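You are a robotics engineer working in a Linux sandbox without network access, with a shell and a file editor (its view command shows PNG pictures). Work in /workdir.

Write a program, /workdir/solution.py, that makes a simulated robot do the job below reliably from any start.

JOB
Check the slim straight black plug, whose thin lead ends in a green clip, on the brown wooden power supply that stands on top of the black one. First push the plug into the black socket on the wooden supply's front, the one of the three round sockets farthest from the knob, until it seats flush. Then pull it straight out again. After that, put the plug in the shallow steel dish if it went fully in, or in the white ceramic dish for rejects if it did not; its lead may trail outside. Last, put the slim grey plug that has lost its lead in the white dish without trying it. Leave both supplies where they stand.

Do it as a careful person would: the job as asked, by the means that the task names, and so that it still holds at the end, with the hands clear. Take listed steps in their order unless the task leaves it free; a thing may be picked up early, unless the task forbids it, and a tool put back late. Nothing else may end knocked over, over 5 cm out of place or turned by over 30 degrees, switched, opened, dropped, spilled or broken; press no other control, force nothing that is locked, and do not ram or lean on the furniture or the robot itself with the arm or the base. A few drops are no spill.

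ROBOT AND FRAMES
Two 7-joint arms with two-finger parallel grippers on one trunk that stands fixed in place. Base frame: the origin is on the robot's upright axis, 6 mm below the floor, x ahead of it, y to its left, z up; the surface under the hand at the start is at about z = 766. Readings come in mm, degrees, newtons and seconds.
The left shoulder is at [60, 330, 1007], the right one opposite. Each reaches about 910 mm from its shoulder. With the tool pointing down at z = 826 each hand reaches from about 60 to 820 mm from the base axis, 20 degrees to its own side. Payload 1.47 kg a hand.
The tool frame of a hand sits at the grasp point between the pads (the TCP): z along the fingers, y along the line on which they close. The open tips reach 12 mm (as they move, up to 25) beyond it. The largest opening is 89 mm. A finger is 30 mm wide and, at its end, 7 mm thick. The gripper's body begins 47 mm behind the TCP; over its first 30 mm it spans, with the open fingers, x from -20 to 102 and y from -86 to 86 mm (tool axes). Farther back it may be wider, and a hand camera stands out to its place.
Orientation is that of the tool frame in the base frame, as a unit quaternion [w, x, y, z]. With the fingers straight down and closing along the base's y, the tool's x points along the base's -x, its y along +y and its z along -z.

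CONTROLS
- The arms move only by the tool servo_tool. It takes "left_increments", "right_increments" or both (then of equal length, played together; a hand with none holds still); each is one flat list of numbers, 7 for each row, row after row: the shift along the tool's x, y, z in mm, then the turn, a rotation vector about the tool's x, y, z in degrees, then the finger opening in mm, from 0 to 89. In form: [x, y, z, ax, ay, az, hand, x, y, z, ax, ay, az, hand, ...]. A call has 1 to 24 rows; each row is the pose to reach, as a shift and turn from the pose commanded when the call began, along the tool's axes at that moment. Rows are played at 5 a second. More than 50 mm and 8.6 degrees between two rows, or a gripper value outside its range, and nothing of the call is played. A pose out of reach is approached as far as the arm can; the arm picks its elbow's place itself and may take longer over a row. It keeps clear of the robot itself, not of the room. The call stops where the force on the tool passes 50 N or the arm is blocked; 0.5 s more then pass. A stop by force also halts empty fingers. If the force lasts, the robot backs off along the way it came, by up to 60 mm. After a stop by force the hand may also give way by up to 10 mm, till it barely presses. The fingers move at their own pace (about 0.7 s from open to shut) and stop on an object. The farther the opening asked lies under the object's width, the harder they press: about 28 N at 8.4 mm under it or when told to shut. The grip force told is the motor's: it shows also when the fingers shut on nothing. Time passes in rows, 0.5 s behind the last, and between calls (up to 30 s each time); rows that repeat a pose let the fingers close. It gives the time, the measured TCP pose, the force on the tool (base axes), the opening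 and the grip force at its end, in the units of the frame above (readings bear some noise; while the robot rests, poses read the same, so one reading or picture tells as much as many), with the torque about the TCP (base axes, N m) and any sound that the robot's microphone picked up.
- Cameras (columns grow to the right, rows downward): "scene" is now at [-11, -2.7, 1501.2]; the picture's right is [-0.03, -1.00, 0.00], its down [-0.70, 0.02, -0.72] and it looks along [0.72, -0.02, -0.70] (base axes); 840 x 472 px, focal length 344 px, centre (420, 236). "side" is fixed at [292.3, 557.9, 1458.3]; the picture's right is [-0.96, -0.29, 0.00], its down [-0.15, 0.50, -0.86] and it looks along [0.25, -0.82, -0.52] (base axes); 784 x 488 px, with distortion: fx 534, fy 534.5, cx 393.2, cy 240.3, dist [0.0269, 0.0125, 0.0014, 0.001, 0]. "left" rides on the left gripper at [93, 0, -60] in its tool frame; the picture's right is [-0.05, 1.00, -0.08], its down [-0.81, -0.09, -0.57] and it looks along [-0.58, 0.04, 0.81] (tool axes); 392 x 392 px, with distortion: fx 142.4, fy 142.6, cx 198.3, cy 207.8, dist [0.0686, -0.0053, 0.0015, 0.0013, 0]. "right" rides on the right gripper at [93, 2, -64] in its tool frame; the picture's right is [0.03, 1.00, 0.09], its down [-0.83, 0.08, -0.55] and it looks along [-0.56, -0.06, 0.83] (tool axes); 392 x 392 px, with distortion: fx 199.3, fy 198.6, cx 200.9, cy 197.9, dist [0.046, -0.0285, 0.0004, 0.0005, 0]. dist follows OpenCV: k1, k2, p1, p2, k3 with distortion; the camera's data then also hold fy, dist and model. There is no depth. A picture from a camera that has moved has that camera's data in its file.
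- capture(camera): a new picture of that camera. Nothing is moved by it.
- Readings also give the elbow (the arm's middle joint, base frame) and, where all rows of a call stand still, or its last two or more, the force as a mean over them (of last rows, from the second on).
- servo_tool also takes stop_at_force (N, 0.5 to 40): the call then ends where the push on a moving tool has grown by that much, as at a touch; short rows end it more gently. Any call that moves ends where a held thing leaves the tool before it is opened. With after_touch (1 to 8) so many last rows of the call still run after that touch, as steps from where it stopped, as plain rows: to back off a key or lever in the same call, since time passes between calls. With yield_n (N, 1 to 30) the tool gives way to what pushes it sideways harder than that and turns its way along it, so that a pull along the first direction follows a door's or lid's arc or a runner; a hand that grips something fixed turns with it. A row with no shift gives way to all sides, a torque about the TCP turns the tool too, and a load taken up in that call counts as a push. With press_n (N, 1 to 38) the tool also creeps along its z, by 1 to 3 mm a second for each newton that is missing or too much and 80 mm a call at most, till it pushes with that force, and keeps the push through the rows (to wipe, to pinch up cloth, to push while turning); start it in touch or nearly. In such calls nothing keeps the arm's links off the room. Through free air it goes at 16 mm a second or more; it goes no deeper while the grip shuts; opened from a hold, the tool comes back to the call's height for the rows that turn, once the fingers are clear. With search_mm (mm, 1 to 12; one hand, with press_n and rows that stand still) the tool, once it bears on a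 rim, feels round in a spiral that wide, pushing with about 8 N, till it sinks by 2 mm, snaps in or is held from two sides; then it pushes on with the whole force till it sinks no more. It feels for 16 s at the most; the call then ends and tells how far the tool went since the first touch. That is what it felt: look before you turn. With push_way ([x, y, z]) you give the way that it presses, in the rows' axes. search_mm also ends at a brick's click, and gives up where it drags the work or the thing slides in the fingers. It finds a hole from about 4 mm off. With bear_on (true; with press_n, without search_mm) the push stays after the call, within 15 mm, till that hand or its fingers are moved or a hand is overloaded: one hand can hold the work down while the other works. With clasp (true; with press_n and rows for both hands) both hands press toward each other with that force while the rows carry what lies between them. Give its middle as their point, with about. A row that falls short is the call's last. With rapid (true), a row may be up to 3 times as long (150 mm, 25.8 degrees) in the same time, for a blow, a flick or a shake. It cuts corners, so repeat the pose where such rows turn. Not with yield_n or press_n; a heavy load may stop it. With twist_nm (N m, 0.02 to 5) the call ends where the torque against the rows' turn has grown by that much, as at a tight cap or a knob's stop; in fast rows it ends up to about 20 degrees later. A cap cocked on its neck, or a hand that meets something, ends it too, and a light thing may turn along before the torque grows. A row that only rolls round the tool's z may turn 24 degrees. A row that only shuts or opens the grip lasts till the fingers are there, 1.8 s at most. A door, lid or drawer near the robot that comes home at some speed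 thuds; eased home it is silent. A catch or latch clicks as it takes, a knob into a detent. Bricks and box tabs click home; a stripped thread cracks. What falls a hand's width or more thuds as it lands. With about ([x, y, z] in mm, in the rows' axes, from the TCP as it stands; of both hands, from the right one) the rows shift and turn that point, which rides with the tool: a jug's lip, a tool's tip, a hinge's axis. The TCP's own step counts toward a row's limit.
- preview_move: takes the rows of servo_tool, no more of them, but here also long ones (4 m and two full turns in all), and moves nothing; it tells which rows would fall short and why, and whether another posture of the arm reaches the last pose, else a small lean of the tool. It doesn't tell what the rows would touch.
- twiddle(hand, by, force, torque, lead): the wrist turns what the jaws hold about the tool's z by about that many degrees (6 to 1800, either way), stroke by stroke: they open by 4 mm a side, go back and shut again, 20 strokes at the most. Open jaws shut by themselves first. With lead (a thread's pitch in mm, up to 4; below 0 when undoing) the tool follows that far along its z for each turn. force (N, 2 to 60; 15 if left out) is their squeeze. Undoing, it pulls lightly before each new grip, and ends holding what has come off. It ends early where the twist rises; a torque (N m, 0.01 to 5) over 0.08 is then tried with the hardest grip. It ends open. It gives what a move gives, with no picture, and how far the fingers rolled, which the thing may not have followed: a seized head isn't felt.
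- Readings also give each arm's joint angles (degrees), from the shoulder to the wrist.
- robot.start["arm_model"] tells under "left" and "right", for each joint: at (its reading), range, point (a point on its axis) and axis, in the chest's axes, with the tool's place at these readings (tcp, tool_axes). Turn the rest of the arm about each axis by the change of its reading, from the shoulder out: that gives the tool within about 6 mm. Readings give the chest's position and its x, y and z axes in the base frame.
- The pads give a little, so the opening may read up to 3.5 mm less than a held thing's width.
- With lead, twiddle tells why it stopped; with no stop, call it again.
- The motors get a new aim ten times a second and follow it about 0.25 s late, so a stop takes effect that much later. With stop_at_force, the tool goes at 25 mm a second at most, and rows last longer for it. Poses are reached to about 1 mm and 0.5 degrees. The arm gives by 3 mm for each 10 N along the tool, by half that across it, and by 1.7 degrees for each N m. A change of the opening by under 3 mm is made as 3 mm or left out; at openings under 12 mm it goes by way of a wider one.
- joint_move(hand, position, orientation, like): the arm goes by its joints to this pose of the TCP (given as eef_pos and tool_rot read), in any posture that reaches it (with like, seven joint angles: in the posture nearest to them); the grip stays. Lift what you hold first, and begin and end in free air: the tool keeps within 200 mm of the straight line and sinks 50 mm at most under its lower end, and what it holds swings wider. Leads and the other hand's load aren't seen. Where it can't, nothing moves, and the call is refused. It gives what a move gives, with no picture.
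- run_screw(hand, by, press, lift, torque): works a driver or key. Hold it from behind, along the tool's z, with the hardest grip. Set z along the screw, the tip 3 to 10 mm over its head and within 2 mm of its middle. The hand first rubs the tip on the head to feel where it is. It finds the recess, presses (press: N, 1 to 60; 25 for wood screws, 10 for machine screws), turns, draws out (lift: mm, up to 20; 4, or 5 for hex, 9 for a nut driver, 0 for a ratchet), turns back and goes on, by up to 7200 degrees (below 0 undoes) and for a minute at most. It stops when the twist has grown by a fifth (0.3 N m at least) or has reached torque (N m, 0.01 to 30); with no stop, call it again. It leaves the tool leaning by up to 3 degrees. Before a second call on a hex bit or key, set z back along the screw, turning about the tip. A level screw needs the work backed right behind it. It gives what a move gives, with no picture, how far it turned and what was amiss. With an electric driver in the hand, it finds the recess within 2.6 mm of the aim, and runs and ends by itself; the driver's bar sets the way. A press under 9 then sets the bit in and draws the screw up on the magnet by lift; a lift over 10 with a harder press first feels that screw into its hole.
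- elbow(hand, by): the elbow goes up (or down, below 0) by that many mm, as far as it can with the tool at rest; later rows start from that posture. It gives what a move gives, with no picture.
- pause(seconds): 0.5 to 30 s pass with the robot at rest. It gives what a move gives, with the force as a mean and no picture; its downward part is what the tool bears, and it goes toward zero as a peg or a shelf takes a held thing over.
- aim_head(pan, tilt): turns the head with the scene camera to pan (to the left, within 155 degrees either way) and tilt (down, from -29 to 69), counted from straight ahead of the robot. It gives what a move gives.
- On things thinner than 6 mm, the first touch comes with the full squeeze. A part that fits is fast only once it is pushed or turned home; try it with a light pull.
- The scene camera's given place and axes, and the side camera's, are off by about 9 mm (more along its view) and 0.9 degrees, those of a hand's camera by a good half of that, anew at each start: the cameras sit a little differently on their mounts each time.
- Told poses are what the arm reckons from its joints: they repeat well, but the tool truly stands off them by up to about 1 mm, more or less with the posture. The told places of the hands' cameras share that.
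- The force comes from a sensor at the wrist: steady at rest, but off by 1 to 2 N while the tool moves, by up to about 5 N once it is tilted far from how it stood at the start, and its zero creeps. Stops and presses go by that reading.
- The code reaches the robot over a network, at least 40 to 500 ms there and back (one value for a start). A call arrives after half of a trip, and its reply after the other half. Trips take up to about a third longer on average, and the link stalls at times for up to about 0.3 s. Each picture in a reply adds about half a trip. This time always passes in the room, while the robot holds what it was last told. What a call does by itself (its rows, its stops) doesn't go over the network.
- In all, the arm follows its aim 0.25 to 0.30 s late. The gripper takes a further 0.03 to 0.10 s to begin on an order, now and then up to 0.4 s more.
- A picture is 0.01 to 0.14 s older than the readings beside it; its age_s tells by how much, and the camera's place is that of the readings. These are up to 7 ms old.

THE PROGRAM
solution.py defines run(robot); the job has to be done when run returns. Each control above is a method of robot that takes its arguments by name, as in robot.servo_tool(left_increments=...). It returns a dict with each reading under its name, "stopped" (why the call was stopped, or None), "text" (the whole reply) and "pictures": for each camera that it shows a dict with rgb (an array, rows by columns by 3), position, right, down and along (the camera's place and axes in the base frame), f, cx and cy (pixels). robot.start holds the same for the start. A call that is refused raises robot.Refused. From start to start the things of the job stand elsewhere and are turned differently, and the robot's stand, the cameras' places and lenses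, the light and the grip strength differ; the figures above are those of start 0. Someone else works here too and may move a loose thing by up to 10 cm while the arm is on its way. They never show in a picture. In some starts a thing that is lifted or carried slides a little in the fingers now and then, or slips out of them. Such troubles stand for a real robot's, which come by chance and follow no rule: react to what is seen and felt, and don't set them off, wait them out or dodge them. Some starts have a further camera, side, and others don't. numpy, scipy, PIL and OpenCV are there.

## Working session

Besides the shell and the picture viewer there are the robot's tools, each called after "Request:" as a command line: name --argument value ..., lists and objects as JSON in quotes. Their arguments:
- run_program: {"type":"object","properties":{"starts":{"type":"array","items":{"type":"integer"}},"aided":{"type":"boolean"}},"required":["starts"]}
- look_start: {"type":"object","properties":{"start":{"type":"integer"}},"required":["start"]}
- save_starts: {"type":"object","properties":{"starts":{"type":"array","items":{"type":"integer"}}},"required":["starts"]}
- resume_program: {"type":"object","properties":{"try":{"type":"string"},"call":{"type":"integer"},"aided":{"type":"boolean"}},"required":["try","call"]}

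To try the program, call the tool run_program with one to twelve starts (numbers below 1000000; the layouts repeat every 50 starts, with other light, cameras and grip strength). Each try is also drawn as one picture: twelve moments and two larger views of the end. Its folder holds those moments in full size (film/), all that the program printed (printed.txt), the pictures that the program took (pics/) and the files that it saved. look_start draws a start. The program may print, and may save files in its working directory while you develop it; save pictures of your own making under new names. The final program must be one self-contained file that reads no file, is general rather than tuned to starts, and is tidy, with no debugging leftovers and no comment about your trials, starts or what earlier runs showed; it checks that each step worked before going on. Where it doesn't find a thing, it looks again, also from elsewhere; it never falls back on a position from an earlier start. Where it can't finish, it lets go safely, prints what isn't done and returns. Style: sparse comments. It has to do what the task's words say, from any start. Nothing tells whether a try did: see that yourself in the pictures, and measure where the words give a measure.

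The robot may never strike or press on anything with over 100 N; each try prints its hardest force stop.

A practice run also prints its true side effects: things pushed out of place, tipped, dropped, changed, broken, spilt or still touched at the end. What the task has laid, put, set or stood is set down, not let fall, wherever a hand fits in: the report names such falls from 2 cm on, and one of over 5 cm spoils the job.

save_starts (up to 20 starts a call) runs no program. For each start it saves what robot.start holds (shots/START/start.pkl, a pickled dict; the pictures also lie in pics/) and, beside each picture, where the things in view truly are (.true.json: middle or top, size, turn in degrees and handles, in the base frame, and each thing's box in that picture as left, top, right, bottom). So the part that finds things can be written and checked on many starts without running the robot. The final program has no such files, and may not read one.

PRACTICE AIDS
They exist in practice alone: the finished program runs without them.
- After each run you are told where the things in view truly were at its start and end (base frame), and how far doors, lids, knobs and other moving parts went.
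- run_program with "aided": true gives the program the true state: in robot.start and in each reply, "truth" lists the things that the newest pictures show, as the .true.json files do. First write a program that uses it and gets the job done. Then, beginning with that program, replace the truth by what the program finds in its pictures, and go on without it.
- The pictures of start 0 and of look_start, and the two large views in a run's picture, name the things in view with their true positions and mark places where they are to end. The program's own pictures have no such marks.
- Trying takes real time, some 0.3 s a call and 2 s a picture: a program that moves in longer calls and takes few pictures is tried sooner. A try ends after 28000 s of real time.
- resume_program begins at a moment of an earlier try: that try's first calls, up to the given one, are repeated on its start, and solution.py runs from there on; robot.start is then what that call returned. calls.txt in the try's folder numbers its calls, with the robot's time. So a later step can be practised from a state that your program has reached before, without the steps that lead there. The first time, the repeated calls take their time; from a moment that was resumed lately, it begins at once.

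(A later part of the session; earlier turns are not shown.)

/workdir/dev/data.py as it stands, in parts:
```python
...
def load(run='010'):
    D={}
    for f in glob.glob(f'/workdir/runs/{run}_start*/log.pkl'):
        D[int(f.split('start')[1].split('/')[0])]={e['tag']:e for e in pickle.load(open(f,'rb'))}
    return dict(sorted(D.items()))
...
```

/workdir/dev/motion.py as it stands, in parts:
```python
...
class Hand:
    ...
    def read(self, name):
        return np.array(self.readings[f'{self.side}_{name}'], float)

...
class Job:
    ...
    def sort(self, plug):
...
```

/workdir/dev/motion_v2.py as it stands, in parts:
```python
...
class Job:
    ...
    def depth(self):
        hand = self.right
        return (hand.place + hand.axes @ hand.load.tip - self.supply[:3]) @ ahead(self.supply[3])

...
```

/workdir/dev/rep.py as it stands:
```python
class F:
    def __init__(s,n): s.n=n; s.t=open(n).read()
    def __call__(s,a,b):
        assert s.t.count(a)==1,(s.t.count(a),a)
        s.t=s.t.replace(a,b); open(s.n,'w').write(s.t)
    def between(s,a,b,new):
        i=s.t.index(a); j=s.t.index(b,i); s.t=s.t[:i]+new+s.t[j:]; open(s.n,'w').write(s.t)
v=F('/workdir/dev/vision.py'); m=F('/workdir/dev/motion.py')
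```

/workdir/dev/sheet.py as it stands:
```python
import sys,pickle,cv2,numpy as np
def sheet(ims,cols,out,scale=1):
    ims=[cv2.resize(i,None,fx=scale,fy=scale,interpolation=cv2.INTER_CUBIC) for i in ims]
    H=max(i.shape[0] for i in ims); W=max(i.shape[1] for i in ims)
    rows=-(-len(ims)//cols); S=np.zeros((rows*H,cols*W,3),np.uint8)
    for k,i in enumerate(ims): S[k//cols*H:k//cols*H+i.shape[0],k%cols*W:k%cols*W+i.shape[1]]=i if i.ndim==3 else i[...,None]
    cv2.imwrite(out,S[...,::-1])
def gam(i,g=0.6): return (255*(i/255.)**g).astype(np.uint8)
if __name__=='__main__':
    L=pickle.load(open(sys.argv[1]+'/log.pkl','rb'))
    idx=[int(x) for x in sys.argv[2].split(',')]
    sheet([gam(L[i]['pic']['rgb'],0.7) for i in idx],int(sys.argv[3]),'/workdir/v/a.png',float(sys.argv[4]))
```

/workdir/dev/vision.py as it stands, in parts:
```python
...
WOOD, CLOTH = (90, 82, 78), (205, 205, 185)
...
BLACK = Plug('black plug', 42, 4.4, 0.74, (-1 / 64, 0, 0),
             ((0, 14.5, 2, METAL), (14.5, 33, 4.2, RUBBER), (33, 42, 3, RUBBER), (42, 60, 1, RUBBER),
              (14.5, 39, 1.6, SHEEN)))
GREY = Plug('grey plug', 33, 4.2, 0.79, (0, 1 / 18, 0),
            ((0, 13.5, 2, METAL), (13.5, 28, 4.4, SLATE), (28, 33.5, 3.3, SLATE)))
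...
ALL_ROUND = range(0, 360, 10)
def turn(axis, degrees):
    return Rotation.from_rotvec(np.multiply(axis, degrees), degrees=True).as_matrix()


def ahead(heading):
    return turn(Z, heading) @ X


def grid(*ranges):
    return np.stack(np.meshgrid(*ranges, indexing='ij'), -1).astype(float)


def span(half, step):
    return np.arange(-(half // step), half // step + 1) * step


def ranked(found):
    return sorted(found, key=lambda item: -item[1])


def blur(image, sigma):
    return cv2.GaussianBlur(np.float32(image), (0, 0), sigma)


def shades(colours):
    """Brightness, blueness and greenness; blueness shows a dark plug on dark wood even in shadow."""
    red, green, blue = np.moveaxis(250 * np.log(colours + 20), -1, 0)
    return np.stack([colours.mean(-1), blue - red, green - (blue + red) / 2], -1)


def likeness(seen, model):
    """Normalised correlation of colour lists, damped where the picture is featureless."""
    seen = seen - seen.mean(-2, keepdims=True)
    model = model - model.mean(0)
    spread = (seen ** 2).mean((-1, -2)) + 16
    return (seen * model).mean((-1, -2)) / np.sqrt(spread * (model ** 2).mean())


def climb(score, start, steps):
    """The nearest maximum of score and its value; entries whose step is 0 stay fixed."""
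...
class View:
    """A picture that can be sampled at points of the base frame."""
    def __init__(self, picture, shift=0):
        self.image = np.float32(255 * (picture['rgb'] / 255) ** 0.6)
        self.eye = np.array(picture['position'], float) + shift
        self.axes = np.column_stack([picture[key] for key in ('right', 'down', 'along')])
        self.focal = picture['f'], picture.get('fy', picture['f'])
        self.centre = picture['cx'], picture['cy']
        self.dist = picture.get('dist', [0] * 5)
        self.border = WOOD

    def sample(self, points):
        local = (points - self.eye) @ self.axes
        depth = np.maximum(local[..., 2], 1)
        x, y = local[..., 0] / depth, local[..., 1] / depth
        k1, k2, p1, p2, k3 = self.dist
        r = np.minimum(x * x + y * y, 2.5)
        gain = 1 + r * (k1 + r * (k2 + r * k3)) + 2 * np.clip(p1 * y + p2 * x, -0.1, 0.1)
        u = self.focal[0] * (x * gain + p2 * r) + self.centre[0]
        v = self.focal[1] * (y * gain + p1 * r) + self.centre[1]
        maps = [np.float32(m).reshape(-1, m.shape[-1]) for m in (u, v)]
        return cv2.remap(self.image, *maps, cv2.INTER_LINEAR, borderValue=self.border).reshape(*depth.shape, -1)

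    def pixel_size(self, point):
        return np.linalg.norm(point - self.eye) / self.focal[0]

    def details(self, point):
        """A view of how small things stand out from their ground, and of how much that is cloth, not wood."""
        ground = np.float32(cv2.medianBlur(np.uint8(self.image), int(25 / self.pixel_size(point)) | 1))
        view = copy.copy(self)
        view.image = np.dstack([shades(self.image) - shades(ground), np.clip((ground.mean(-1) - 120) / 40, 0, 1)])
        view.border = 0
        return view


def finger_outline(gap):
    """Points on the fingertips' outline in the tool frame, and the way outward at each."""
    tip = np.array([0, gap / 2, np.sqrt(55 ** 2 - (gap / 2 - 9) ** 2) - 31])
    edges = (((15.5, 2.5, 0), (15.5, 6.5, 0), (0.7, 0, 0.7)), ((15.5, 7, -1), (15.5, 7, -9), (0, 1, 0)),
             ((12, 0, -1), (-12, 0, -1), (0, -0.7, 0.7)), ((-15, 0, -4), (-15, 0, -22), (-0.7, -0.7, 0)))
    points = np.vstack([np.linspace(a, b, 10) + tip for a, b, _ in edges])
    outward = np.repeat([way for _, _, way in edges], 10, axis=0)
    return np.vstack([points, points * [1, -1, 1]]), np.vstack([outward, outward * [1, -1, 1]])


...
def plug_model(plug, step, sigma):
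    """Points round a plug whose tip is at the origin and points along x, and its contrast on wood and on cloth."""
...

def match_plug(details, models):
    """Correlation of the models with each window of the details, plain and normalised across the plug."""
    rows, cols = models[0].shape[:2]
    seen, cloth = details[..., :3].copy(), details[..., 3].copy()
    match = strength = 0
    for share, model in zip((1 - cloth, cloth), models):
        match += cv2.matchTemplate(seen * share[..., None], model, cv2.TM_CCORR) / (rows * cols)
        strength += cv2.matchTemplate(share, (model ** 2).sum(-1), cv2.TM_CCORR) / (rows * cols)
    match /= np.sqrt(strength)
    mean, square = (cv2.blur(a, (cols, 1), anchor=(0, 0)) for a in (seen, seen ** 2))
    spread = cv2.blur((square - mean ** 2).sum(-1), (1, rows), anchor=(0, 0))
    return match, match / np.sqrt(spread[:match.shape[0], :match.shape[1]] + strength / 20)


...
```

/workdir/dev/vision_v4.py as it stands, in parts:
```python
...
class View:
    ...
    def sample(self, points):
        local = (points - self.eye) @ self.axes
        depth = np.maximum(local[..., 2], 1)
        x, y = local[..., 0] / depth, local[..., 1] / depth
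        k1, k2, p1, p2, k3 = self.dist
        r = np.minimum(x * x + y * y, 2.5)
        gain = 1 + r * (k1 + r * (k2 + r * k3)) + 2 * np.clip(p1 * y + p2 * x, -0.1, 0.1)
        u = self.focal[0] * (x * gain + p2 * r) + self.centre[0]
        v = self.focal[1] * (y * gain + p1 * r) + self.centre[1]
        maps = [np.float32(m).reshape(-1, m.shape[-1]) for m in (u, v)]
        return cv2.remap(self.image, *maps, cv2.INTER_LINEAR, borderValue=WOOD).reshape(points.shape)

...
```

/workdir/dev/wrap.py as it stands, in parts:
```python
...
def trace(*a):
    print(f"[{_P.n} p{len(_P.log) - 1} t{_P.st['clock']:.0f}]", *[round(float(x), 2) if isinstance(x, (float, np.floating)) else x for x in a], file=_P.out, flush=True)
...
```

Request:
run_program --starts '[201,212,213,214]' --aided true

```text
start 201: the program ran to its end; ended at 693 s after 355 calls; force stops 0; side effects: none; picture: runs/035_start201/film.png
truly, at the start (base frame, mm): straight black plug middle [497.0, -40.0, 759.0], turned 2.0 degrees; wooden power supply middle [829.0, -72.0, 928.0], turned -88.0 degrees; steel parts dish middle [413.0, -182.0, 764.0], turned 144.0 degrees; straight grey plug middle [446.0, 43.0, 759.0], turned -82.0 degrees; white solvent dish middle [289.0, 146.0, 772.0], turned -94.0 degrees
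truly, at the end (base frame, mm): straight black plug middle [599.0, -98.0, 759.0], turned -37.0 degrees; wooden power supply middle [829.0, -72.0, 928.0], turned -88.0 degrees; steel parts dish middle [413.0, -182.0, 764.0], turned 144.0 degrees; straight grey plug middle [588.0, 88.0, 759.0], turned -91.0 degrees; white solvent dish middle [289.0, 146.0, 772.0], turned -94.0 degrees; iron temperature wheel middle [654.0, -131.0, 773.0], turned to 25.0 degrees (shut -125.0, open 125.0); black meter lead middle [706.0, -194.0, 758.0]; soldering iron middle [714.0, -131.0, 767.0], turned 3.0 degrees; wooden supply knob middle [738.0, -118.0, 915.0], turned to -135.0 degrees (shut -135.0, open 135.0); voltage knob middle [738.0, -100.0, 805.0], turned to -135.0 degrees (shut -135.0, open 135.0); tweezer leaf middle [735.0, -195.0, 763.0], turned to 3.2 degrees (shut 0.0, open 3.0); wooden supply switch middle [740.0, -116.0, 943.0], turned to -12.0 degrees (shut -12.0, open 12.0); curved tweezers middle [739.0, -192.0, 760.0], turned 48.0 degrees; dc supply switch middle [739.0, -100.0, 776.0], turned to -12.0 degrees (shut -12.0, open 12.0); thin green-clip lead middle [457.0, -225.0, 758.0]; angled red plug middle [736.0, -67.0, 768.0], turned -88.0 degrees
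truly, parts that move: wooden supply switch turns from -12 (shut) to 12 (open) degrees: -12 at the start, -12 to -12 on the way, -12 at the end; wooden supply knob turns from -135 (shut) to 135 (open) degrees: -135 at the start, -135 to -135 on the way, -135 at the end; iron temperature wheel turns from -125 (shut) to 125 (open) degrees: 25 at the start, 25 to 25 on the way, 25 at the end; voltage knob turns from -135 (shut) to 135 (open) degrees: -135 at the start, -135 to -135 on the way, -135 at the end; dc supply switch turns from -12 (shut) to 12 (open) degrees: -12 at the start, -12 to -12 on the way, -12 at the end; nipper handle turns from 0 (shut) to 30 (open) degrees: 29.8 at the start, 29.8 to 29.8 on the way, 29.8 at the end; tweezer leaf turns from 0 (shut) to 3 (open) degrees: 3.2 at the start, 3.2 to 3.2 on the way, 3.2 at the end; pump plunger slides from 0 (shut) to 40 (open) mm: -0 at the start, -0 to -0 on the way, -0 at the end
Setback: the black plug is no longer seen where it was

start 212: the program ran to its end; ended at 178 s after 87 calls; force stops 0; side effects: wood plug grey is still touched; solvent dish is still touched; picture: runs/035_start212/film.png
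truly, at the start (base frame, mm): straight black plug middle [566.0, -36.0, 770.0], turned 1.0 degrees; wooden power supply middle [898.0, -75.0, 940.0], turned -89.0 degrees; steel parts dish middle [369.0, 126.0, 776.0], turned 60.0 degrees; straight grey plug middle [495.0, 39.0, 770.0], turned -73.0 degrees; white solvent dish middle [593.0, 56.0, 783.0], turned 171.0 degrees
truly, at the end (base frame, mm): straight black plug middle [566.0, -36.0, 770.0], turned 1.0 degrees; wooden power supply middle [898.0, -75.0, 940.0], turned -89.0 degrees; steel parts dish middle [369.0, 126.0, 776.0], turned 60.0 degrees; straight grey plug middle [560.0, 46.0, 805.0], turned -70.0 degrees; white solvent dish middle [593.0, 57.0, 783.0], turned 171.0 degrees; flux tub middle [718.0, 24.0, 782.0], turned -101.0 degrees; test pin lead middle [664.0, 196.0, 768.0]; black supply lead middle [762.0, 51.0, 770.0]; red supply lead middle [766.0, 28.0, 771.0]; lead junction block middle [748.0, 136.0, 772.0], turned 113.0 degrees; iron temperature wheel middle [721.0, -131.0, 784.0], turned to 25.0 degrees (shut -125.0, open 125.0); thin green-clip lead middle [487.0, -184.0, 767.0]; angled black plug middle [804.0, -38.0, 779.0], turned -89.0 degrees; yellow test pin middle [623.0, 293.0, 770.0], turned 150.0 degrees; angled red plug middle [804.0, -68.0, 779.0], turned -89.0 degrees; black crocodile clip middle [671.0, 289.0, 770.0], turned -145.0 degrees
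truly, parts that move: wooden supply switch turns from -12 (shut) to 12 (open) degrees: -12 at the start, -12 to -12 on the way, -12 at the end; wooden supply knob turns from -135 (shut) to 135 (open) degrees: -135 at the start, -135 to -135 on the way, -135 at the end; iron temperature wheel turns from -125 (shut) to 125 (open) degrees: 25 at the start, 25 to 25 on the way, 25 at the end; voltage knob turns from -135 (shut) to 135 (open) degrees: -135 at the start, -135 to -135 on the way, -135 at the end; dc supply switch turns from -12 (shut) to 12 (open) degrees: -12 at the start, -12 to -12 on the way, -12 at the end; nipper handle turns from 0 (shut) to 30 (open) degrees: 29.8 at the start, 29.8 to 29.8 on the way, 29.8 at the end
Setback: something is in the way under the grey plug
Setback: something is in the way under the grey plug
Setback: something is in the way under the grey plug
Setback: something is in the way under the grey plug
Setback: something is in the way under the grey plug
Setback: something is in the way under the grey plug
Setback: something is in the way under the grey plug

start 213: the program ran to its end; ended at 848 s after 382 calls; force stops 0; side effects: wood plug black is still touched; dc supply is still touched; picture: runs/035_start213/film.png
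truly, at the start (base frame, mm): straight black plug middle [498.0, -69.0, 762.0], turned 0.0 degrees; wooden power supply middle [828.0, -115.0, 932.0], turned -90.0 degrees; steel parts dish middle [342.0, -37.0, 767.0], turned -116.0 degrees; straight grey plug middle [433.0, 28.0, 762.0], turned -81.0 degrees; white solvent dish middle [448.0, 116.0, 775.0], turned 169.0 degrees
truly, at the end (base frame, mm): straight black plug middle [653.0, -143.0, 818.0], turned -79.0 degrees; wooden power supply middle [848.0, -117.0, 932.0], turned -87.0 degrees; steel parts dish middle [342.0, -37.0, 767.0], turned -116.0 degrees; straight grey plug middle [596.0, 53.0, 762.0], turned 100.0 degrees; white solvent dish middle [448.0, 116.0, 775.0], turned 169.0 degrees; iron temperature wheel middle [651.0, -167.0, 776.0], turned to 25.0 degrees (shut -125.0, open 125.0); soldering iron middle [711.0, -169.0, 770.0], turned 0.0 degrees; voltage knob middle [737.0, -139.0, 811.0], turned to -135.0 degrees (shut -135.0, open 135.0); dc supply switch middle [738.0, -139.0, 782.0], turned to -12.0 degrees (shut -12.0, open 12.0); angled red plug middle [735.0, -107.0, 774.0], turned -90.0 degrees; flux tub middle [638.0, -51.0, 774.0], turned -95.0 degrees; angled black plug middle [736.0, -77.0, 774.0], turned -90.0 degrees; black meter lead middle [700.0, -232.0, 761.0]; tweezer leaf middle [728.0, -234.0, 767.0], turned to 3.2 degrees (shut 0.0, open 3.0); curved tweezers middle [733.0, -231.0, 763.0], turned 46.0 degrees; wooden supply knob middle [756.0, -165.0, 926.0], turned to -134.1 degrees (shut -135.0, open 135.0)
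truly, parts that move: wooden supply switch turns from -12 (shut) to 12 (open) degrees: -12 at the start, -12 to -12 on the way, -12 at the end; wooden supply knob turns from -135 (shut) to 135 (open) degrees: -135 at the start, -135 to -134.1 on the way, -134.1 at the end; iron temperature wheel turns from -125 (shut) to 125 (open) degrees: 25 at the start, 25 to 25 on the way, 25 at the end; voltage knob turns from -135 (shut) to 135 (open) degrees: -135 at the start, -135 to -135 on the way, -135 at the end; dc supply switch turns from -12 (shut) to 12 (open) degrees: -12 at the start, -12 to -12 on the way, -12 at the end; nipper handle turns from 0 (shut) to 30 (open) degrees: 29.8 at the start, 29.8 to 29.8 on the way, 29.8 at the end; tweezer leaf turns from 0 (shut) to 3 (open) degrees: 3.2 at the start, 3.2 to 3.2 on the way, 3.2 at the end
Setback: the grey plug left the fingers
Setback: the grey plug is no longer seen where it was
Setback: the black plug is no longer seen where it was
Setback: the black plug is no longer seen where it was
Setback: something is in the way under the black plug
Setback: something is in the way under the black plug
Setback: something is in the way under the black plug
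Setback: something is in the way under the black plug
Setback: something is in the way under the black plug
Setback: something is in the way under the black plug

start 214: the program ran to its end; ended at 816 s after 370 calls; force stops 0; side effects: none; picture: runs/035_start214/film.png
truly, at the start (base frame, mm): straight black plug middle [474.0, -17.0, 760.0], turned 0.0 degrees; wooden power supply middle [807.0, -64.0, 929.0], turned -93.0 degrees; steel parts dish middle [285.0, -63.0, 765.0], turned 37.0 degrees; straight grey plug middle [404.0, 76.0, 759.0], turned -88.0 degrees; white solvent dish middle [365.0, 147.0, 772.0], turned -96.0 degrees
truly, at the end (base frame, mm): straight black plug middle [563.0, 7.0, 770.0], turned -68.0 degrees; wooden power supply middle [808.0, -64.0, 929.0], turned -93.0 degrees; steel parts dish middle [285.0, -63.0, 765.0], turned 37.0 degrees; straight grey plug middle [567.0, 65.0, 759.0], turned -40.0 degrees; white solvent dish middle [365.0, 147.0, 772.0], turned -96.0 degrees; flux tub middle [544.0, -40.0, 772.0], turned -51.0 degrees; iron temperature wheel middle [627.0, -115.0, 774.0], turned to 25.0 degrees (shut -125.0, open 125.0); soldering iron middle [688.0, -117.0, 767.0], turned 1.0 degrees; wooden supply knob middle [712.0, -102.0, 916.0], turned to -135.0 degrees (shut -135.0, open 135.0); voltage knob middle [712.0, -87.0, 806.0], turned to -135.0 degrees (shut -135.0, open 135.0); angled red plug middle [711.0, -54.0, 768.0], turned -90.0 degrees; wooden supply switch middle [715.0, -100.0, 944.0], turned to -12.0 degrees (shut -12.0, open 12.0); dc supply switch middle [713.0, -87.0, 776.0], turned to -12.0 degrees (shut -12.0, open 12.0); angled black plug middle [711.0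, -24.0, 768.0], turned -90.0 degrees; black meter lead middle [676.0, -180.0, 758.0]; red supply lead middle [675.0, 43.0, 760.0]
truly, parts that move: wooden supply switch turns from -12 (shut) to 12 (open) degrees: -12 at the start, -12 to -12 on the way, -12 at the end; wooden supply knob turns from -135 (shut) to 135 (open) degrees: -135 at the start, -135 to -135 on the way, -135 at the end; iron temperature wheel turns from -125 (shut) to 125 (open) degrees: 25 at the start, 25 to 25 on the way, 25 at the end; voltage knob turns from -135 (shut) to 135 (open) degrees: -135 at the start, -135 to -135 on the way, -135 at the end; dc supply switch turns from -12 (shut) to 12 (open) degrees: -12 at the start, -12 to -12 on the way, -12 at the end; tweezer leaf turns from 0 (shut) to 3 (open) degrees: 3.2 at the start, 3.2 to 3.2 on the way, 3.2 at the end; nipper handle turns from 0 (shut) to 30 (open) degrees: 29.8 at the start, 29.8 to 29.8 on the way, 29.8 at the end; pump plunger slides from 0 (shut) to 40 (open) mm: -0 at the start, -0 to -0 on the way, -0 at the end
Setback: the grey plug is no longer seen where it was
Setback: the black plug is no longer seen where it was
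```

```bash
cd /workdir; for s in 201 213 214; do echo == $s; grep "FOUND\|MISSED\|DATA\|SETBACK\|close \|>>" runs/035_start$s/trace.txt | cut -c1-150; done
```

```text
== 201
[62 p26 t110] close grey plug [-0.38 -2.18  0.    0.28] 0.88
[84 p31 t147] FOUND grey plug -8 [-1.39  2.77  0.93] 19.66
[86 p32 t150] DATA grey plug -8 170 [556.74  77.31 758.93  19.81] 0.77 [543.  67. 758.]
[88 p33 t153] DATA grey plug -8 110 [556.99  75.02 758.93  19.27] 0.82 [543.  67. 758.]
[95 p35 t164] close grey plug [-0.05 -2.86  0.   -0.64] 0.82
[142 p53 t269] MISSED grey plug 0 [553.  64. 759.]
[144 p54 t273] DATA grey plug 0 170 [558.89  84.07 758.93  70.87] 0.38 [553.  64. 759.]
[146 p55 t276] DATA grey plug 0 110 [555.73  83.5  758.93  79.98] 0.51 [553.  64. 759.]
[153 p57 t287] close grey plug [-2.08 -3.16  0.    5.82] 0.6
[174 p62 t324] FOUND grey plug 8 [-0.94  2.09 -0.07] 8.77
[176 p63 t327] DATA grey plug 8 170 [573.77 102.62 758.93   8.52] 0.73 [558.  96. 759.]
[178 p64 t330] DATA grey plug 8 110 [573.8  100.57 758.93   8.88] 0.82 [558.  96. 759.]
[185 p66 t341] close grey plug [-0.44 -2.83  0.   -0.25] 0.77
[206 p71 t378] FOUND grey plug 35 [-0.56  2.34 -0.07] -0.54
[208 p72 t381] DATA grey plug 35 170 [603.91  92.77 758.93   0.44] 0.71 [588.  88. 759.]
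[210 p73 t384] DATA grey plug 35 110 [604.15  89.84 758.93  -1.36] 0.89 [588.  88. 759.]
[217 p75 t394] close black plug [-0.68 -2.67  0.   -0.76] 0.71
[258 p90 t496] FOUND black plug -5 [ 44.27 377.49   0.13] 215.74
[260 p91 t502] DATA black plug -5 170 [569.44 -84.5  759.13   2.31] 0.63 [549. -90. 759.]
[262 p92 t506] DATA black plug -5 110 [569.89 -86.99 759.13   2.07] 0.65 [549. -90. 759.]
[269 p94 t518] close black plug [-2.43 -2.28  0.   -0.35] 0.62
[310 p109 t617] FOUND black plug 8 [ 31.43 384.29   0.13] 215.95
[312 p110 t623] DATA black plug 8 170 [578.04 -75.36 759.13  49.96] 0.49 [562. -97. 759.]
[314 p111 t625] DATA black plug 8 110 [576.86 -77.52 759.13  47.41] 0.5 [562. -97. 759.]
[321 p113 t636] close black plug [ 0.69 -0.33  0.    0.86] 0.45
[321 p113 t636] SETBACK the black plug is no longer seen where it was
[330 p115 t650] close black plug [-0.31 -0.84  0.    1.88] 0.48
[351 p120 t686] FOUND black plug 35 [0.11 3.25 0.13] 50.79
[353 p121 t690] DATA black plug 35 170 [614.31 -74.64 759.13  51.29] 0.81 [599. -98. 759.]
[355 p122 t692] DATA black plug 35 110 [612.88 -78.31 759.13  50.69] 0.84 [599. -98. 759.]
== 213
[40 p15 t93] close grey plug [-1.31 -0.63  0.   -0.31] 0.89
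[61 p20 t135] FOUND grey plug -8 [-0.9   0.11  0.21] 0.21
[63 p21 t140] DATA grey plug -8 170 [566.42  65.2  762.21   0.49] 0.8 [552.  64. 762.]
[65 p22 t143] DATA grey plug -8 110 [567.75  63.47 762.21  -0.95] 0.88 [552.  64. 762.]
[72 p24 t157] close grey plug [-1.48 -0.68  0.   -0.3 ] 0.82
[110 p37 t255] FOUND grey plug 0 [-0.39 -0.21  0.21] -0.5
[112 p38 t260] DATA grey plug 0 170 [571.87  26.77 762.21  -0.89] 0.76 [557.  26. 762.]
[114 p39 t263] DATA grey plug 0 110 [573.28  25.65 762.21  -0.58] 0.79 [557.  26. 762.]
[121 p41 t276] close grey plug [-2.37  0.43  0.    1.26] 0.74
[130 p43 t294]    >> servo_tool stopped in row 8 (right hand): the held thing left the tool; the commanded pose is now the measured one
[131 p43 t296] SETBACK the grey plug left the fingers
[140 p45 t310] close grey plug [-0.11 -3.67  0.   -0.79] 0.28
[140 p45 t310] SETBACK the grey plug is no longer seen where it was
[149 p47 t326] close grey plug [-1.12 -3.9   0.    1.23] 0.24
[172 p53 t374] FOUND grey plug 8 [-0.79 -0.33  0.21] -0.73
[174 p54 t378] DATA grey plug 8 170 [576.36  40.3  762.21  -1.35] 0.76 [562.  40. 762.]
[176 p55 t381] DATA grey plug 8 110 [577.48  39.64 762.21  -0.44] 0.79 [562.  40. 762.]
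[183 p57 t395] close grey plug [-2.11 -0.4   0.    0.36] 0.71
[204 p62 t438] FOUND grey plug 35 [-0.69 -0.48  0.21] 10.83
[206 p63 t442] DATA grey plug 35 170 [610.68  57.01 762.21  12.39] 0.81 [596.  53. 762.]
[208 p64 t446] DATA grey plug 35 110 [611.9   55.88 762.21  10.8 ] 0.88 [596.  53. 762.]
[215 p66 t459] close black plug [ 0.49 -2.13  0.   -0.38] 0.68
[254 p80 t572] MISSED black plug -5 [ 546. -151.  762.]
[256 p81 t580] DATA black plug -5 170 [ 557.9  -132.74  762.41   51.95] 0.57 [ 546. -151.  762.]
[258 p82 t584] DATA black plug -5 110 [ 558.16 -135.19  762.41   51.11] 0.55 [ 546. -151.  762.]
[265 p84 t598] close black plug [ 0.1  -1.25  0.    0.05] 0.48
[265 p84 t598] SETBACK the black plug is no longer seen where it was
[274 p86 t613] close black plug [ 0.16 -1.73  0.   -0.87] 0.52
[322 p104 t740] MISSED black plug 8 [563. -44. 762.]
[324 p105 t744] DATA black plug 8 170 [581.83 -36.02 762.41  20.16] 0.67 [563. -44. 762.]
[326 p106 t748] DATA black plug 8 110 [582.67 -36.59 762.41  19.78] 0.7 [563. -44. 762.]
[333 p108 t761] close black plug [ 0.86 -0.41  0.   -0.08] 0.49
[333 p108 t761] SETBACK the black plug is no longer seen where it was
[342 p110 t776] close black plug [-0.08 -0.82  0.    0.65] 0.5
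[352 p112 t793] SETBACK something is in the way under the black plug
[358 p113 t803] SETBACK something is in the way under the black plug
[364 p114 t814] SETBACK something is in the way under the black plug
[370 p115 t826] SETBACK something is in the way under the black plug
[376 p116 t836] SETBACK something is in the way under the black plug
[382 p117 t848] SETBACK something is in the way under the black plug
== 214
[40 p15 t91] close grey plug [-1.5  -0.05  0.    0.34] 0.87
[87 p33 t207] MISSED grey plug -8 [521.  71. 759.]
[89 p34 t211] DATA grey plug -8 170 [522.77  86.17 758.78  83.42] 0.6 [521.  71. 759.]
[91 p35 t213] DATA grey plug -8 110 [523.18  86.85 758.78  83.55] 0.66 [521.  71. 759.]
[99 p37 t226] close grey plug [-0.68 -1.11  0.    2.02] 0.8
[142 p53 t335] MISSED grey plug 0 [529.  74. 759.]
[144 p54 t339] DATA grey plug 0 170 [530.59  89.55 758.78  80.61] 0.39 [529.  74. 759.]
[146 p55 t341] DATA grey plug 0 110 [530.76  89.69 758.78  81.31] 0.4 [529.  74. 759.]
[153 p57 t352] close grey plug [-0.41 -0.65  0.   -0.94] 0.49
[153 p57 t352] SETBACK the grey plug is no longer seen where it was
[162 p59 t368] close grey plug [-0.52 -1.14  0.   -0.23] 0.5
[207 p76 t481] MISSED grey plug 8 [536.  75. 759.]
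[209 p77 t485] DATA grey plug 8 170 [552.92  76.49 758.78   9.13] 0.68 [536.  75. 759.]
[211 p78 t488] DATA grey plug 8 110 [552.96  76.71 758.78   8.19] 0.72 [536.  75. 759.]
[219 p80 t503] close grey plug [-2.18  0.55  0.    1.45] 0.72
[240 p85 t544] FOUND grey plug 35 [-0.12 -1.25 -0.22] 49.54
[242 p86 t548] DATA grey plug 35 170 [575.68  75.58 758.78  52.4 ] 0.65 [567.  65. 759.]
[244 p87 t552] DATA grey plug 35 110 [577.19  76.78 758.78  50.1 ] 0.78 [567.  65. 759.]
[251 p89 t565] close black plug [-0.57 -0.76  0.    0.08] 0.69
[294 p105 t673] FOUND black plug -5 [ 56.81 273.35  -1.02] 214.38
[296 p106 t679] DATA black plug -5 170 [547.44  33.66 758.98  11.9 ] 0.7 [527.  30. 760.]
[298 p107 t682] DATA black plug -5 110 [547.68  33.84 758.98  10.97] 0.7 [527.  30. 760.]
[305 p109 t693] close black plug [-1.92  0.24  0.    0.48] 0.48
[305 p109 t693] SETBACK the black plug is no longer seen where it was
[314 p111 t708] close black plug [-2.74 -1.17  0.   -0.82] 0.52
[335 p116 t749] FOUND black plug 8 [ 0.64 -0.12 -1.02] 2.12
[337 p117 t754] DATA black plug 8 170 [599.8  -87.01 758.98  17.15] 0.61 [598. -91. 760.]
[339 p118 t759] DATA black plug 8 110 [619.69 -90.15 758.98   2.12] 0.91 [598. -91. 760.]
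[346 p120 t772] close black plug [ 0.06 -0.04  0.   -0.45] 0.71
[366 p125 t809] FOUND black plug 35 [  1.21   2.17 -11.02] 34.28
[368 p126 t813] DATA black plug 35 170 [588.    18.8  758.98  18.67] 0.71 [563.   7. 770.]
[370 p127 t816] DATA black plug 35 110 [582.36  20.94 758.98  33.22] 0.8 [563.   7. 770.]
```

```bash
cd /workdir/dev && python - <<'EOF'
from rep import *
v("        self.border = WOOD\n", "")
v("borderValue=self.border).reshape(*depth.shape, -1)", "borderValue=WOOD).reshape(points.shape)")
v.between("    def details(self, point):", "def finger_outline", '''    def ground(self, point):
        """This view without the small things in it."""
        view = copy.copy(self)
        view.image = np.float32(cv2.medianBlur(np.uint8(self.image), int(25 / self.pixel_size(point)) | 1))
        return view


''')
v.t = v.t[:v.t.index("def match_plug")] + '''def match_plug(colours, ground, models):
    """Correlation of the models with what stands out from the ground in each window, plain and normalised."""
    rows, cols = models[0].shape[:2]
    seen, cloth = shades(colours) - shades(ground), cloth_share(ground)
    match = strength = 0
    for share, model in zip((1 - cloth, cloth), models):
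        match += cv2.matchTemplate(seen * share[..., None], model, cv2.TM_CCORR) / (rows * cols)
        strength += cv2.matchTemplate(share, (model ** 2).sum(-1), cv2.TM_CCORR) / (rows * cols)
    match /= np.sqrt(strength)
    mean, square = (cv2.blur(a, (cols, 1), anchor=(0, 0)) for a in (seen, seen ** 2))
    spread = cv2.blur((square - mean ** 2).sum(-1), (1, rows), anchor=(0, 0))
    return match, match / np.sqrt(spread[:match.shape[0], :match.shape[1]] + strength / 20)


def find_plugs(view, ground, plug, centre, reach, headings, count):
    """The likeliest poses (tip x, y, z and heading) of a plug lying level with centre, with their scores."""
    def match(pose, points):
        points = pose[:3] + points @ turn(Z, pose[3]).T
        return match_plug(view.sample(points), ground.sample(points), models)

    sigma = 0.6 * view.pixel_size(centre)
    step = np.clip(1.3 * sigma, 1, 1.6)
    window, models = plug_model(plug, step, max(sigma, 0.9))
    area = grid(span(reach + 35, step), span(reach + 10, step), [0])[:, :, 0]
    peaks = []
    for heading in headings:
        scores = match([*centre, heading], area)[1]
        top = np.argwhere(scores >= cv2.dilate(scores, np.ones((15, 15))))
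        for i, j in top[np.argsort(-scores[tuple(top.T)])[:count]]:
            peaks.append((np.r_[centre + turn(Z, heading) @ (area[i, j] - window[0, 0]), heading], scores[i, j]))
    window, models = plug_model(plug, 0.6, sigma)
    found = []
    for peak, _ in ranked(peaks):
        if len(found) < count and all(np.linalg.norm((pose - peak)[:3]) > 40 or ahead(pose[3] - peak[3])[0] < 0
                                      for pose, _ in found):
            pose = climb(lambda pose: np.clip(match(pose, window), 0, None).prod(), peak, (1, 1, 0, 4))[0]
            found.append((pose, match(pose, window)[1].item()))
    return ranked(found)
'''
open(v.n,'w').write(v.t)
v("def likeness(seen, model):", '''def cloth_share(colours):
    return np.clip((colours.mean(-1) - 120) / 40, 0, 1)


def likeness(seen, model):''')
EOF
cd /workdir; cat > dev/g10.py <<'EOF'
import sys,glob,re,pickle,time,numpy as np
sys.path.insert(0,'/workdir/dev')
from vision import *
from multiprocessing import Pool
cv2.setNumThreads(1)
J=[]
for d in sorted(glob.glob('/workdir/runs/035_start*')):
    T=open(d+'/trace.txt').read(); L=pickle.load(open(d+'/log.pkl','rb'))
    mount=np.array(re.search(r'mount \[(.*)\]',T)[1].split(),float); table=float(re.search(r'locate steel dish \[(.*)\]',T)[1].split()[2])
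    S=[e for e in L if e['cam']=='right' and 'look_down' in e['tag'] and abs(e['R'][0][2]-table-190)<8]
    for k in range(5,len(S),5): J.append((d[-3:],S[:5],S[k:k+5],mount,table))
def f(a):
    s,A,B,mount,table=a; o=s; t=time.time()
    for name,P in (('black',BLACK),('grey',GREY)):
        true=np.array(B[-1]['T'][f'straight {name} plug']['centre'][:2])
        F=ranked(x for a,b,y in zip(A,B,(150,-20,-190)) for x in find_plugs(View(b['pic'],b['R'][1]@mount),View(a['pic'],a['R'][1]@mount),P,np.array([440,y,table+P.radius]),220,ALL_ROUND,4))
        mid=lambda x:(x[0][:3]-P.length/2*ahead(x[0][3]))[:2]
        a=[x for x in F if np.linalg.norm(mid(x)-true)<40]; b=[x for x in F if np.linalg.norm(mid(x)-true)>=40]
        o+=f' | {name} {true} '+(f'{a[0][1]:.2f} {(mid(a[0])-true).round()} {a[0][0][3]:.0f}' if a else 'none')+f' vs {b[0][1]:.2f} {mid(b[0]).round()}'
    return o+' %.0fs'%(time.time()-t)
with Pool(2) as p: print('\n'.join(p.map(f,J)))
EOF
OMP_NUM_THREADS=1 python dev/g10.py; python - <<'EOF'
import pickle,numpy as np
L=pickle.load(open('/workdir/runs/035_start213/log.pkl','rb')); last=None
for i,e in enumerate(L):
    c=e['T'].get('wooden power supply',{}).get('centre')
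    if c!=last: print(i,e['n'],e['tag'],c,e['R'][0]); last=c
EOF
```

```text
201 | black [497. -40.] none vs 0.51 [ 435. -141.] | grey [446.  43.] none vs 0.57 [244. -45.] 19s
201 | black [497. -40.] 0.53 [3. 9.] 93 vs 0.75 [434.  53.] | grey [553.  64.] 0.59 [-0.  4.] 80 vs 0.77 [ 394. -150.] 20s
201 | black [549. -90.] 0.80 [0. 3.] 2 vs 0.78 [434.  53.] | grey [588.  88.] 0.87 [-1.  3.] -0 vs 0.78 [ 394. -150.] 20s
201 | black [562. -97.] 0.90 [-0.  4.] 51 vs 0.77 [434.  53.] | grey [588.  88.] 0.90 [-1.  3.] -0 vs 0.76 [ 394. -150.] 20s
213 | black [498. -69.] none vs 0.64 [534.  26.] | grey [557.  26.] 0.88 [-1.  1.] -0 vs 0.65 [309. 163.] 24s
213 | black [ 546. -151.] 0.68 [ 7. 21.] 81 vs 0.62 [241.  37.] | grey [596.  53.] 0.84 [-1.  1.] 10 vs 0.75 [ 241. -244.] 23s
213 | black [563. -44.] 0.90 [0. 1.] 22 vs 0.63 [583.  51.] | grey [596.  53.] 0.84 [-1.  1.] 10 vs 0.67 [384. -40.] 23s
214 | black [474. -17.] none vs 0.70 [521.  75.] | grey [521.  71.] 0.94 [ 1. -1.] 85 vs 0.74 [566. 311.] 25s
214 | black [474. -17.] 0.57 [  8. -32.] 275 vs 0.65 [ 527. -247.] | grey [529.  74.] 0.78 [-1. -0.] 80 vs 0.68 [244. 352.] 25s
214 | black [474. -17.] 0.58 [  8. -34.] 274 vs 0.67 [ 529. -248.] | grey [536.  75.] 0.85 [ 1. -1.] 9 vs 0.67 [331. 170.] 25s
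214 | black [527.  30.] 0.74 [ 1. -0.] 11 vs 0.69 [311. 175.] | grey [567.  65.] 0.73 [-1. -2.] 50 vs 0.78 [332. 171.] 24s
0 4 spot_supply/find_supply/persist [828.0, -115.0, 932.0] [ 329.1 -380.  1200.2]
112 350 over [844.0, -117.0, 932.0] [ 654.3 -143.8  839.1]
113 356 over [846.0, -116.0, 932.0] [ 652.7 -142.   837.2]
114 362 over [847.0, -117.0, 932.0] [ 653.2 -143.5  837.6]
116 374 over [848.0, -117.0, 932.0] [ 654.3 -144.2  838.5]
```

```bash
cd /workdir; grep -B3 -A3 "clutter.*\[5[6-9].* 2[89]" runs/035_start201/trace.txt | head -20 | cut -c1-150; python - <<'EOF'
import sys,re,pickle,numpy as np
sys.path.insert(0,'/workdir/dev')
from vision import *
from sheet import sheet
ims=[]
for s,k in (('214',5),('201',10)):
    d='/workdir/runs/035_start'+s
    T=open(d+'/trace.txt').read(); L=pickle.load(open(d+'/log.pkl','rb'))
    mount=np.array(re.search(r'mount \[(.*)\]',T)[1].split(),float); table=float(re.search(r'locate steel dish \[(.*)\]',T)[1].split()[2])
    S=[e for e in L if e['cam']=='right' and 'look_down' in e['tag'] and abs(e['R'][0][2]-table-190)<8]
    j=0 if s=='214' else 1
    P=grid(np.arange(680,200,-1.),np.arange(390,-90,-1.)-170*j,[table+4])[:,:,0]
    a,b=(View(e['pic'],e['R'][1]@mount).sample(P) for e in (S[j],S[k+j]))
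    print(S[j]['R'][0],S[k+j]['R'][0],S[j]['pic'].get('age_s'))
    ims+=[a.astype(np.uint8),b.astype(np.uint8),np.clip(128+2*(b-a),0,255).astype(np.uint8)]
sheet(ims,3,'/workdir/v/a.png',1)
EOF
```

```text
[256 p89 t486]   clutter? [ 677.15 -181.68] 0.66 0.57
[256 p89 t486]   clutter? [ 647.06 -158.77] 0.66 0.51
[256 p89 t486]   clutter? [ 668.76 -180.6 ] 0.65 0.57
[256 p89 t486]   clutter? [595.04 291.97] 0.65 0.39
[258 p90 t496] locate black plug [576.23 275.23 759.13 215.74] 0.75
[258 p90 t496]   clutter? [593.27 287.49] 0.75 0.39
[258 p90 t496] FOUND black plug -5 [ 44.27 377.49   0.13] 215.74
[260 p91 t502] DATA black plug -5 170 [569.44 -84.5  759.13   2.31] 0.63 [549. -90. 759.]
[262 p92 t506] DATA black plug -5 110 [569.89 -86.99 759.13   2.07] 0.65 [549. -90. 759.]
--
[308 p108 t610] locate black plug [ 192.66 -236.91  759.13  189.48] 0.35
[308 p108 t610]   clutter? [663.43  60.85] 0.7 0.59
[308 p108 t610]   clutter? [713.51  35.45] 0.69 0.58
[308 p108 t610]   clutter? [595.56 291.62] 0.68 0.39
[310 p109 t617] locate black plug [576.43 274.96 759.13 215.95] 0.77
[310 p109 t617]   clutter? [593.43 287.29] 0.77 0.39
[310 p109 t617] FOUND black plug 8 [ 31.43 384.29   0.13] 215.95
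[312 p110 t623] DATA black plug 8 170 [578.04 -75.36 759.13  49.96] 0.49 [562. -97. 759.]
[314 p111 t625] DATA black plug 8 110 [576.86 -77.52 759.13  47.41] 0.5 [562. -97. 759.]
[439.   20.2 943.4] [440.6  19.9 944.1] 0.044
[ 440.4 -149.8  944.7] [ 439.1 -150.9  943.5] 0.038
```

View /workdir/v/a.png

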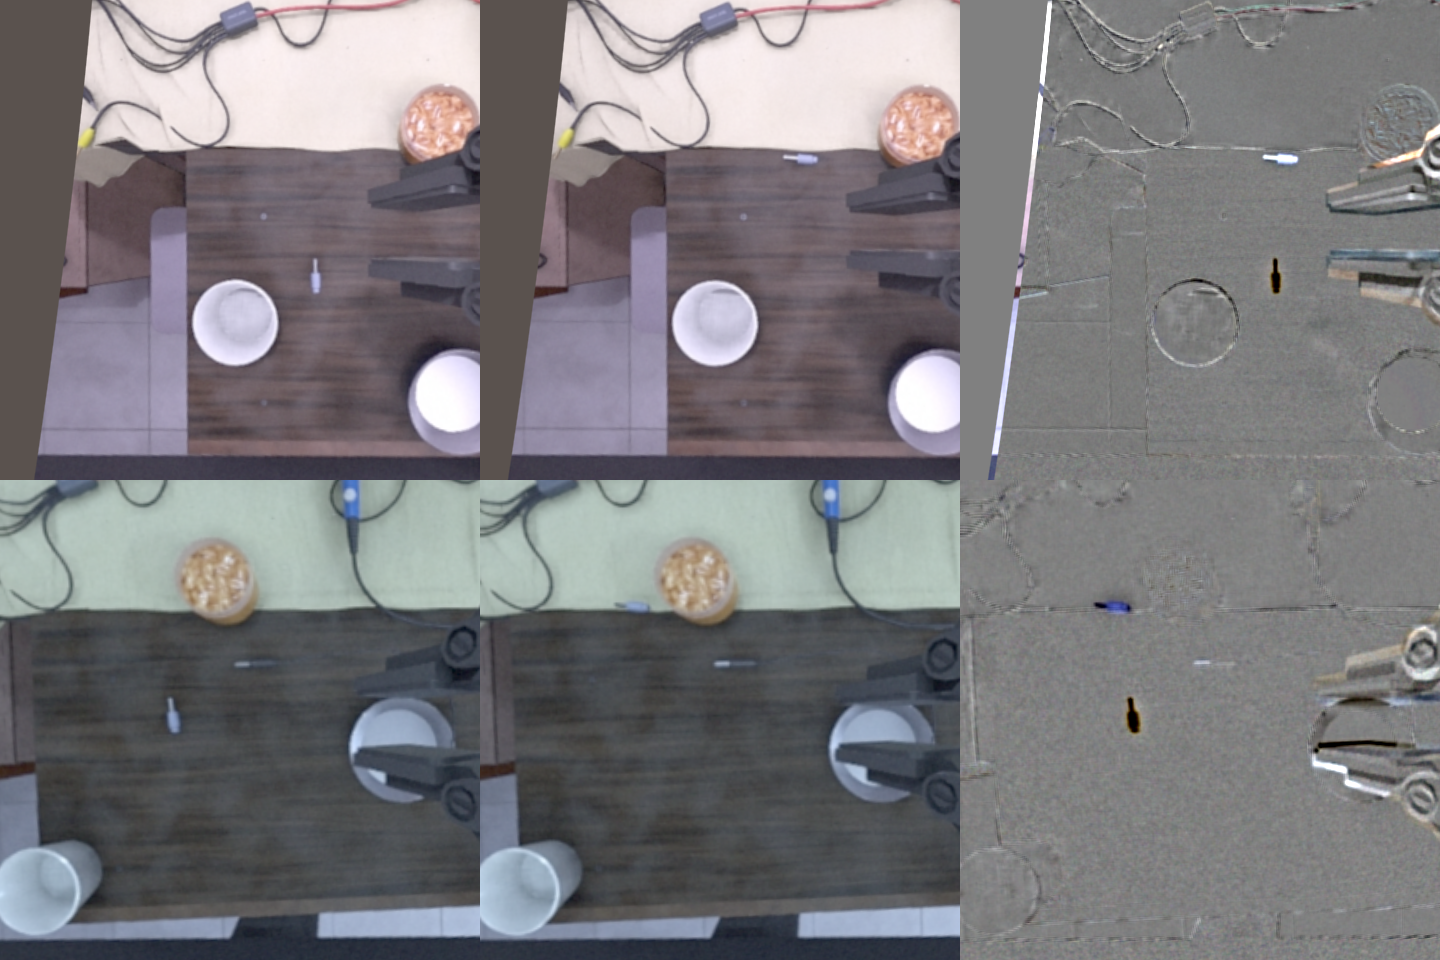

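```bash
cd /workdir/dev && python - <<'EOF'
from rep import *
v("    def sample(self, points):", "    def sample(self, points, outside=WOOD):")
v("borderValue=WOOD).reshape", "borderValue=outside).reshape")
v("""        model = shades(soft + (sharp - soft).mean(-1, keepdims=True))
        models.append(model - model.mean(1, keepdims=True))
""", """        models.append(shades(soft + (sharp - soft).mean(-1, keepdims=True)) - shades(np.float32(ground)))
""")
v.between("def match_plug", "def find_plugs", '''def match_plug(colours, ground, models):
    """Correlation of the models with what stands out from the ground in each window, plain and normalised."""
    rows, cols = models[0].shape[:2]
    seen, cloth = np.nan_to_num(shades(colours) - shades(ground)), np.nan_to_num(cloth_share(ground))
    match = strength = 0
    for share, model in zip((1 - cloth, cloth), models):
        weights = (model - SHADOW_SHARE * model.mean(1, keepdims=True)) / (rows * cols)
        match += cv2.matchTemplate(seen * share[..., None], weights, cv2.TM_CCORR)
        strength += cv2.matchTemplate(share, (model * weights).sum(-1), cv2.TM_CCORR)
    match /= np.sqrt(strength)
    mean, square = (cv2.blur(a, (cols, 1), anchor=(0, 0)) for a in (seen, seen ** 2))
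    spread = cv2.blur((square - SHADOW_SHARE * mean ** 2).sum(-1), (1, rows), anchor=(0, 0))
    return match, match / np.sqrt(spread[:match.shape[0], :match.shape[1]] + strength / 20)


''')
v("match_plug(view.sample(points), ground.sample(points), models)", "match_plug(*(picture.sample(points, [np.nan] * 3) for picture in (view, ground)), models)")
v("DISH_FLOOR = 2.5\n", "DISH_FLOOR = 2.5\nSHADOW_SHARE = 0.8\n")
EOF
cd /workdir; sed -i 's/^from vision import \*/from vision import *\nimport vision; vision.SHADOW_SHARE=float(sys.argv[1])/; s/220,ALL_ROUND,4))/220,ALL_ROUND,6) if x[0][1]>y-100)/' dev/g10.py; for q in 0 0.8; do OMP_NUM_THREADS=1 python dev/g10.py $q; done
```

```text
multiprocessing.pool.RemoteTraceback: 
"""
Traceback (most recent call last):
  File "/workdir/dev/g10.py", line 20, in f
    o+=f' | {name} {true} '+(f'{a[0][1]:.2f} {(mid(a[0])-true).round()} {a[0][0][3]:.0f}' if a else 'none')+f' vs {b[0][1]:.2f} {mid(b[0]).round()}'
                                                                                                                   ~^^^
IndexError: list index out of range
"""

The above exception was the direct cause of the following exception:

Traceback (most recent call last):
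  File "/workdir/dev/g10.py", line 22, in <module>
    with Pool(2) as p: print('\n'.join(p.map(f,J)))
                                       ~~~~~^^^^^
IndexError: list index out of range
multiprocessing.pool.RemoteTraceback: 
"""
Traceback (most recent call last):
  File "/workdir/dev/g10.py", line 20, in f
    o+=f' | {name} {true} '+(f'{a[0][1]:.2f} {(mid(a[0])-true).round()} {a[0][0][3]:.0f}' if a else 'none')+f' vs {b[0][1]:.2f} {mid(b[0]).round()}'
                                                                                                                   ~^^^
IndexError: list index out of range
"""

The above exception was the direct cause of the following exception:

Traceback (most recent call last):
  File "/workdir/dev/g10.py", line 22, in <module>
    with Pool(2) as p: print('\n'.join(p.map(f,J)))
                                       ~~~~~^^^^^
IndexError: list index out of range
```

```bash
cd /workdir; cat > dev/g11.py <<'EOF'
import sys,pickle,numpy as np
sys.path.insert(0,'/workdir/dev')
from vision import *
import vision
from multiprocessing import Pool
cv2.setNumThreads(1)
PL=dict(black=BLACK,grey=GREY)
def job(a):
    q,(i,name,tag,pose)=a; vision.SHADOW_SHARE=q; d=D[i]
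    V=View(d['pic'],d['shift']); G=V.ground(d['pose'][:3]); w,models=plug_model(PL[name],0.7,0.6*V.pixel_size(pose[:3]))
    def sc(p):
        P=p[:3]+w@turn(Z,p[3]).T
        return np.ravel(match_plug(V.sample(P),G.sample(P),models))
    p=climb(lambda p:sc(p).clip(0).prod(),pose,(1,1,0,4))[0]
    return name,tag,d['s'],sc(p)[1],p-pose,p,i
D=pickle.load(open('/workdir/dev/ds.pkl','rb')); N=pickle.load(open('/workdir/dev/neg.pkl','rb'))
T=[]
for i,d in enumerate(D):
    if d['name'] in PL:
        T.append((i,d['name'],d['kind'],d['pose']))
        if d['kind']=='locate' and i%2: T.append((i,d['name'],'flip',np.r_[d['pose'][:3]-(14.5 if d['name']=='black' else 33)*ahead(d['pose'][3]),d['pose'][3]+180]))
for k in [(a,b) for a in('black','grey') for b in ('WOOD','CLOTH')]:
    s=sorted([n for n in N if n[1:3]==k and not (D[n[0]]['s']=='111' and k[0]=='grey')],key=lambda n:-n[4])
    T+=[(n[0],n[1],'neg'+n[2],n[3]) for n in s[:25]+s[25:200:7]]
for a in sys.argv[1:]:
    print('==',a)
    with Pool(2) as p: R=p.map(job,[(float(a),t) for t in T],10)
    pickle.dump(R,open('/workdir/dev/res.pkl','wb'))
    for name in PL:
        o=name+' '
        for tag in ('locate','close'):
            r=[x for x in R if x[:2]==(name,tag)]; s=np.sort([x[3] for x in r]); e=np.array([np.r_[(x[4][:3]@turn(Z,x[5][3]))[:2],x[4][3]] for x in r])
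            o+=f'{tag} {s[0]:.2f} {s[2]:.2f} {np.median(s):.2f} d{np.round(e.mean(0),1)}{np.round(np.sort(abs(e),0)[-2],1)} '
        for tag in ('flip','negWOOD','negCLOTH'):
            s=np.sort([x[3] for x in R if x[:2]==(name,tag)]); o+=f'{tag} {s[-1]:.2f} {s[-5]:.2f} '
        print(o,flush=True)
EOF
OMP_NUM_THREADS=1 python dev/g11.py 1 0.85 0.6
```

```text
== 1
black locate 0.83 0.84 0.89 d[ 0.2  0.  -0.1][0.5 0.1 0.7] close 0.44 0.70 0.77 d[ 0.3 -0.1 -0.4][0.7 0.3 1.4] flip 0.74 0.62 negWOOD 0.72 0.70 negCLOTH 0.72 0.70 
grey locate 0.89 0.90 0.92 d[ 0.2  0.  -0.1][0.3 0.1 0.4] close 0.33 0.78 0.87 d[0.  0.1 0.1][0.3 0.2 0.4] flip 0.81 0.78 negWOOD 0.76 0.75 negCLOTH 0.62 0.52 
== 0.85
black locate 0.83 0.84 0.89 d[ 0.3  0.  -0.1][0.5 0.2 0.6] close 0.45 0.69 0.75 d[ 0.4 -0.1 -0.6][0.6 0.5 1.5] flip 0.72 0.60 negWOOD 0.72 0.70 negCLOTH 0.73 0.70 
grey locate 0.90 0.90 0.92 d[ 0.2  0.  -0.1][0.3 0.1 0.3] close 0.33 0.79 0.87 d[0.  0.1 0.1][0.3 0.2 0.4] flip 0.81 0.78 negWOOD 0.75 0.73 negCLOTH 0.62 0.53 
== 0.6
black locate 0.83 0.85 0.88 d[ 0.3  0.  -0.1][0.5 0.2 0.7] close 0.47 0.66 0.74 d[ 0.4 -0.1 -0.8][0.7 0.5 1.6] flip 0.70 0.57 negWOOD 0.72 0.70 negCLOTH 0.75 0.72 
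grey locate 0.89 0.90 0.92 d[ 0.2  0.  -0.1][0.4 0.1 0.4] close 0.36 0.79 0.88 d[-0.3  0.  -0.1][0.3 0.2 0.4] flip 0.80 0.78 negWOOD 0.75 0.73 negCLOTH 0.62 0.54 
```

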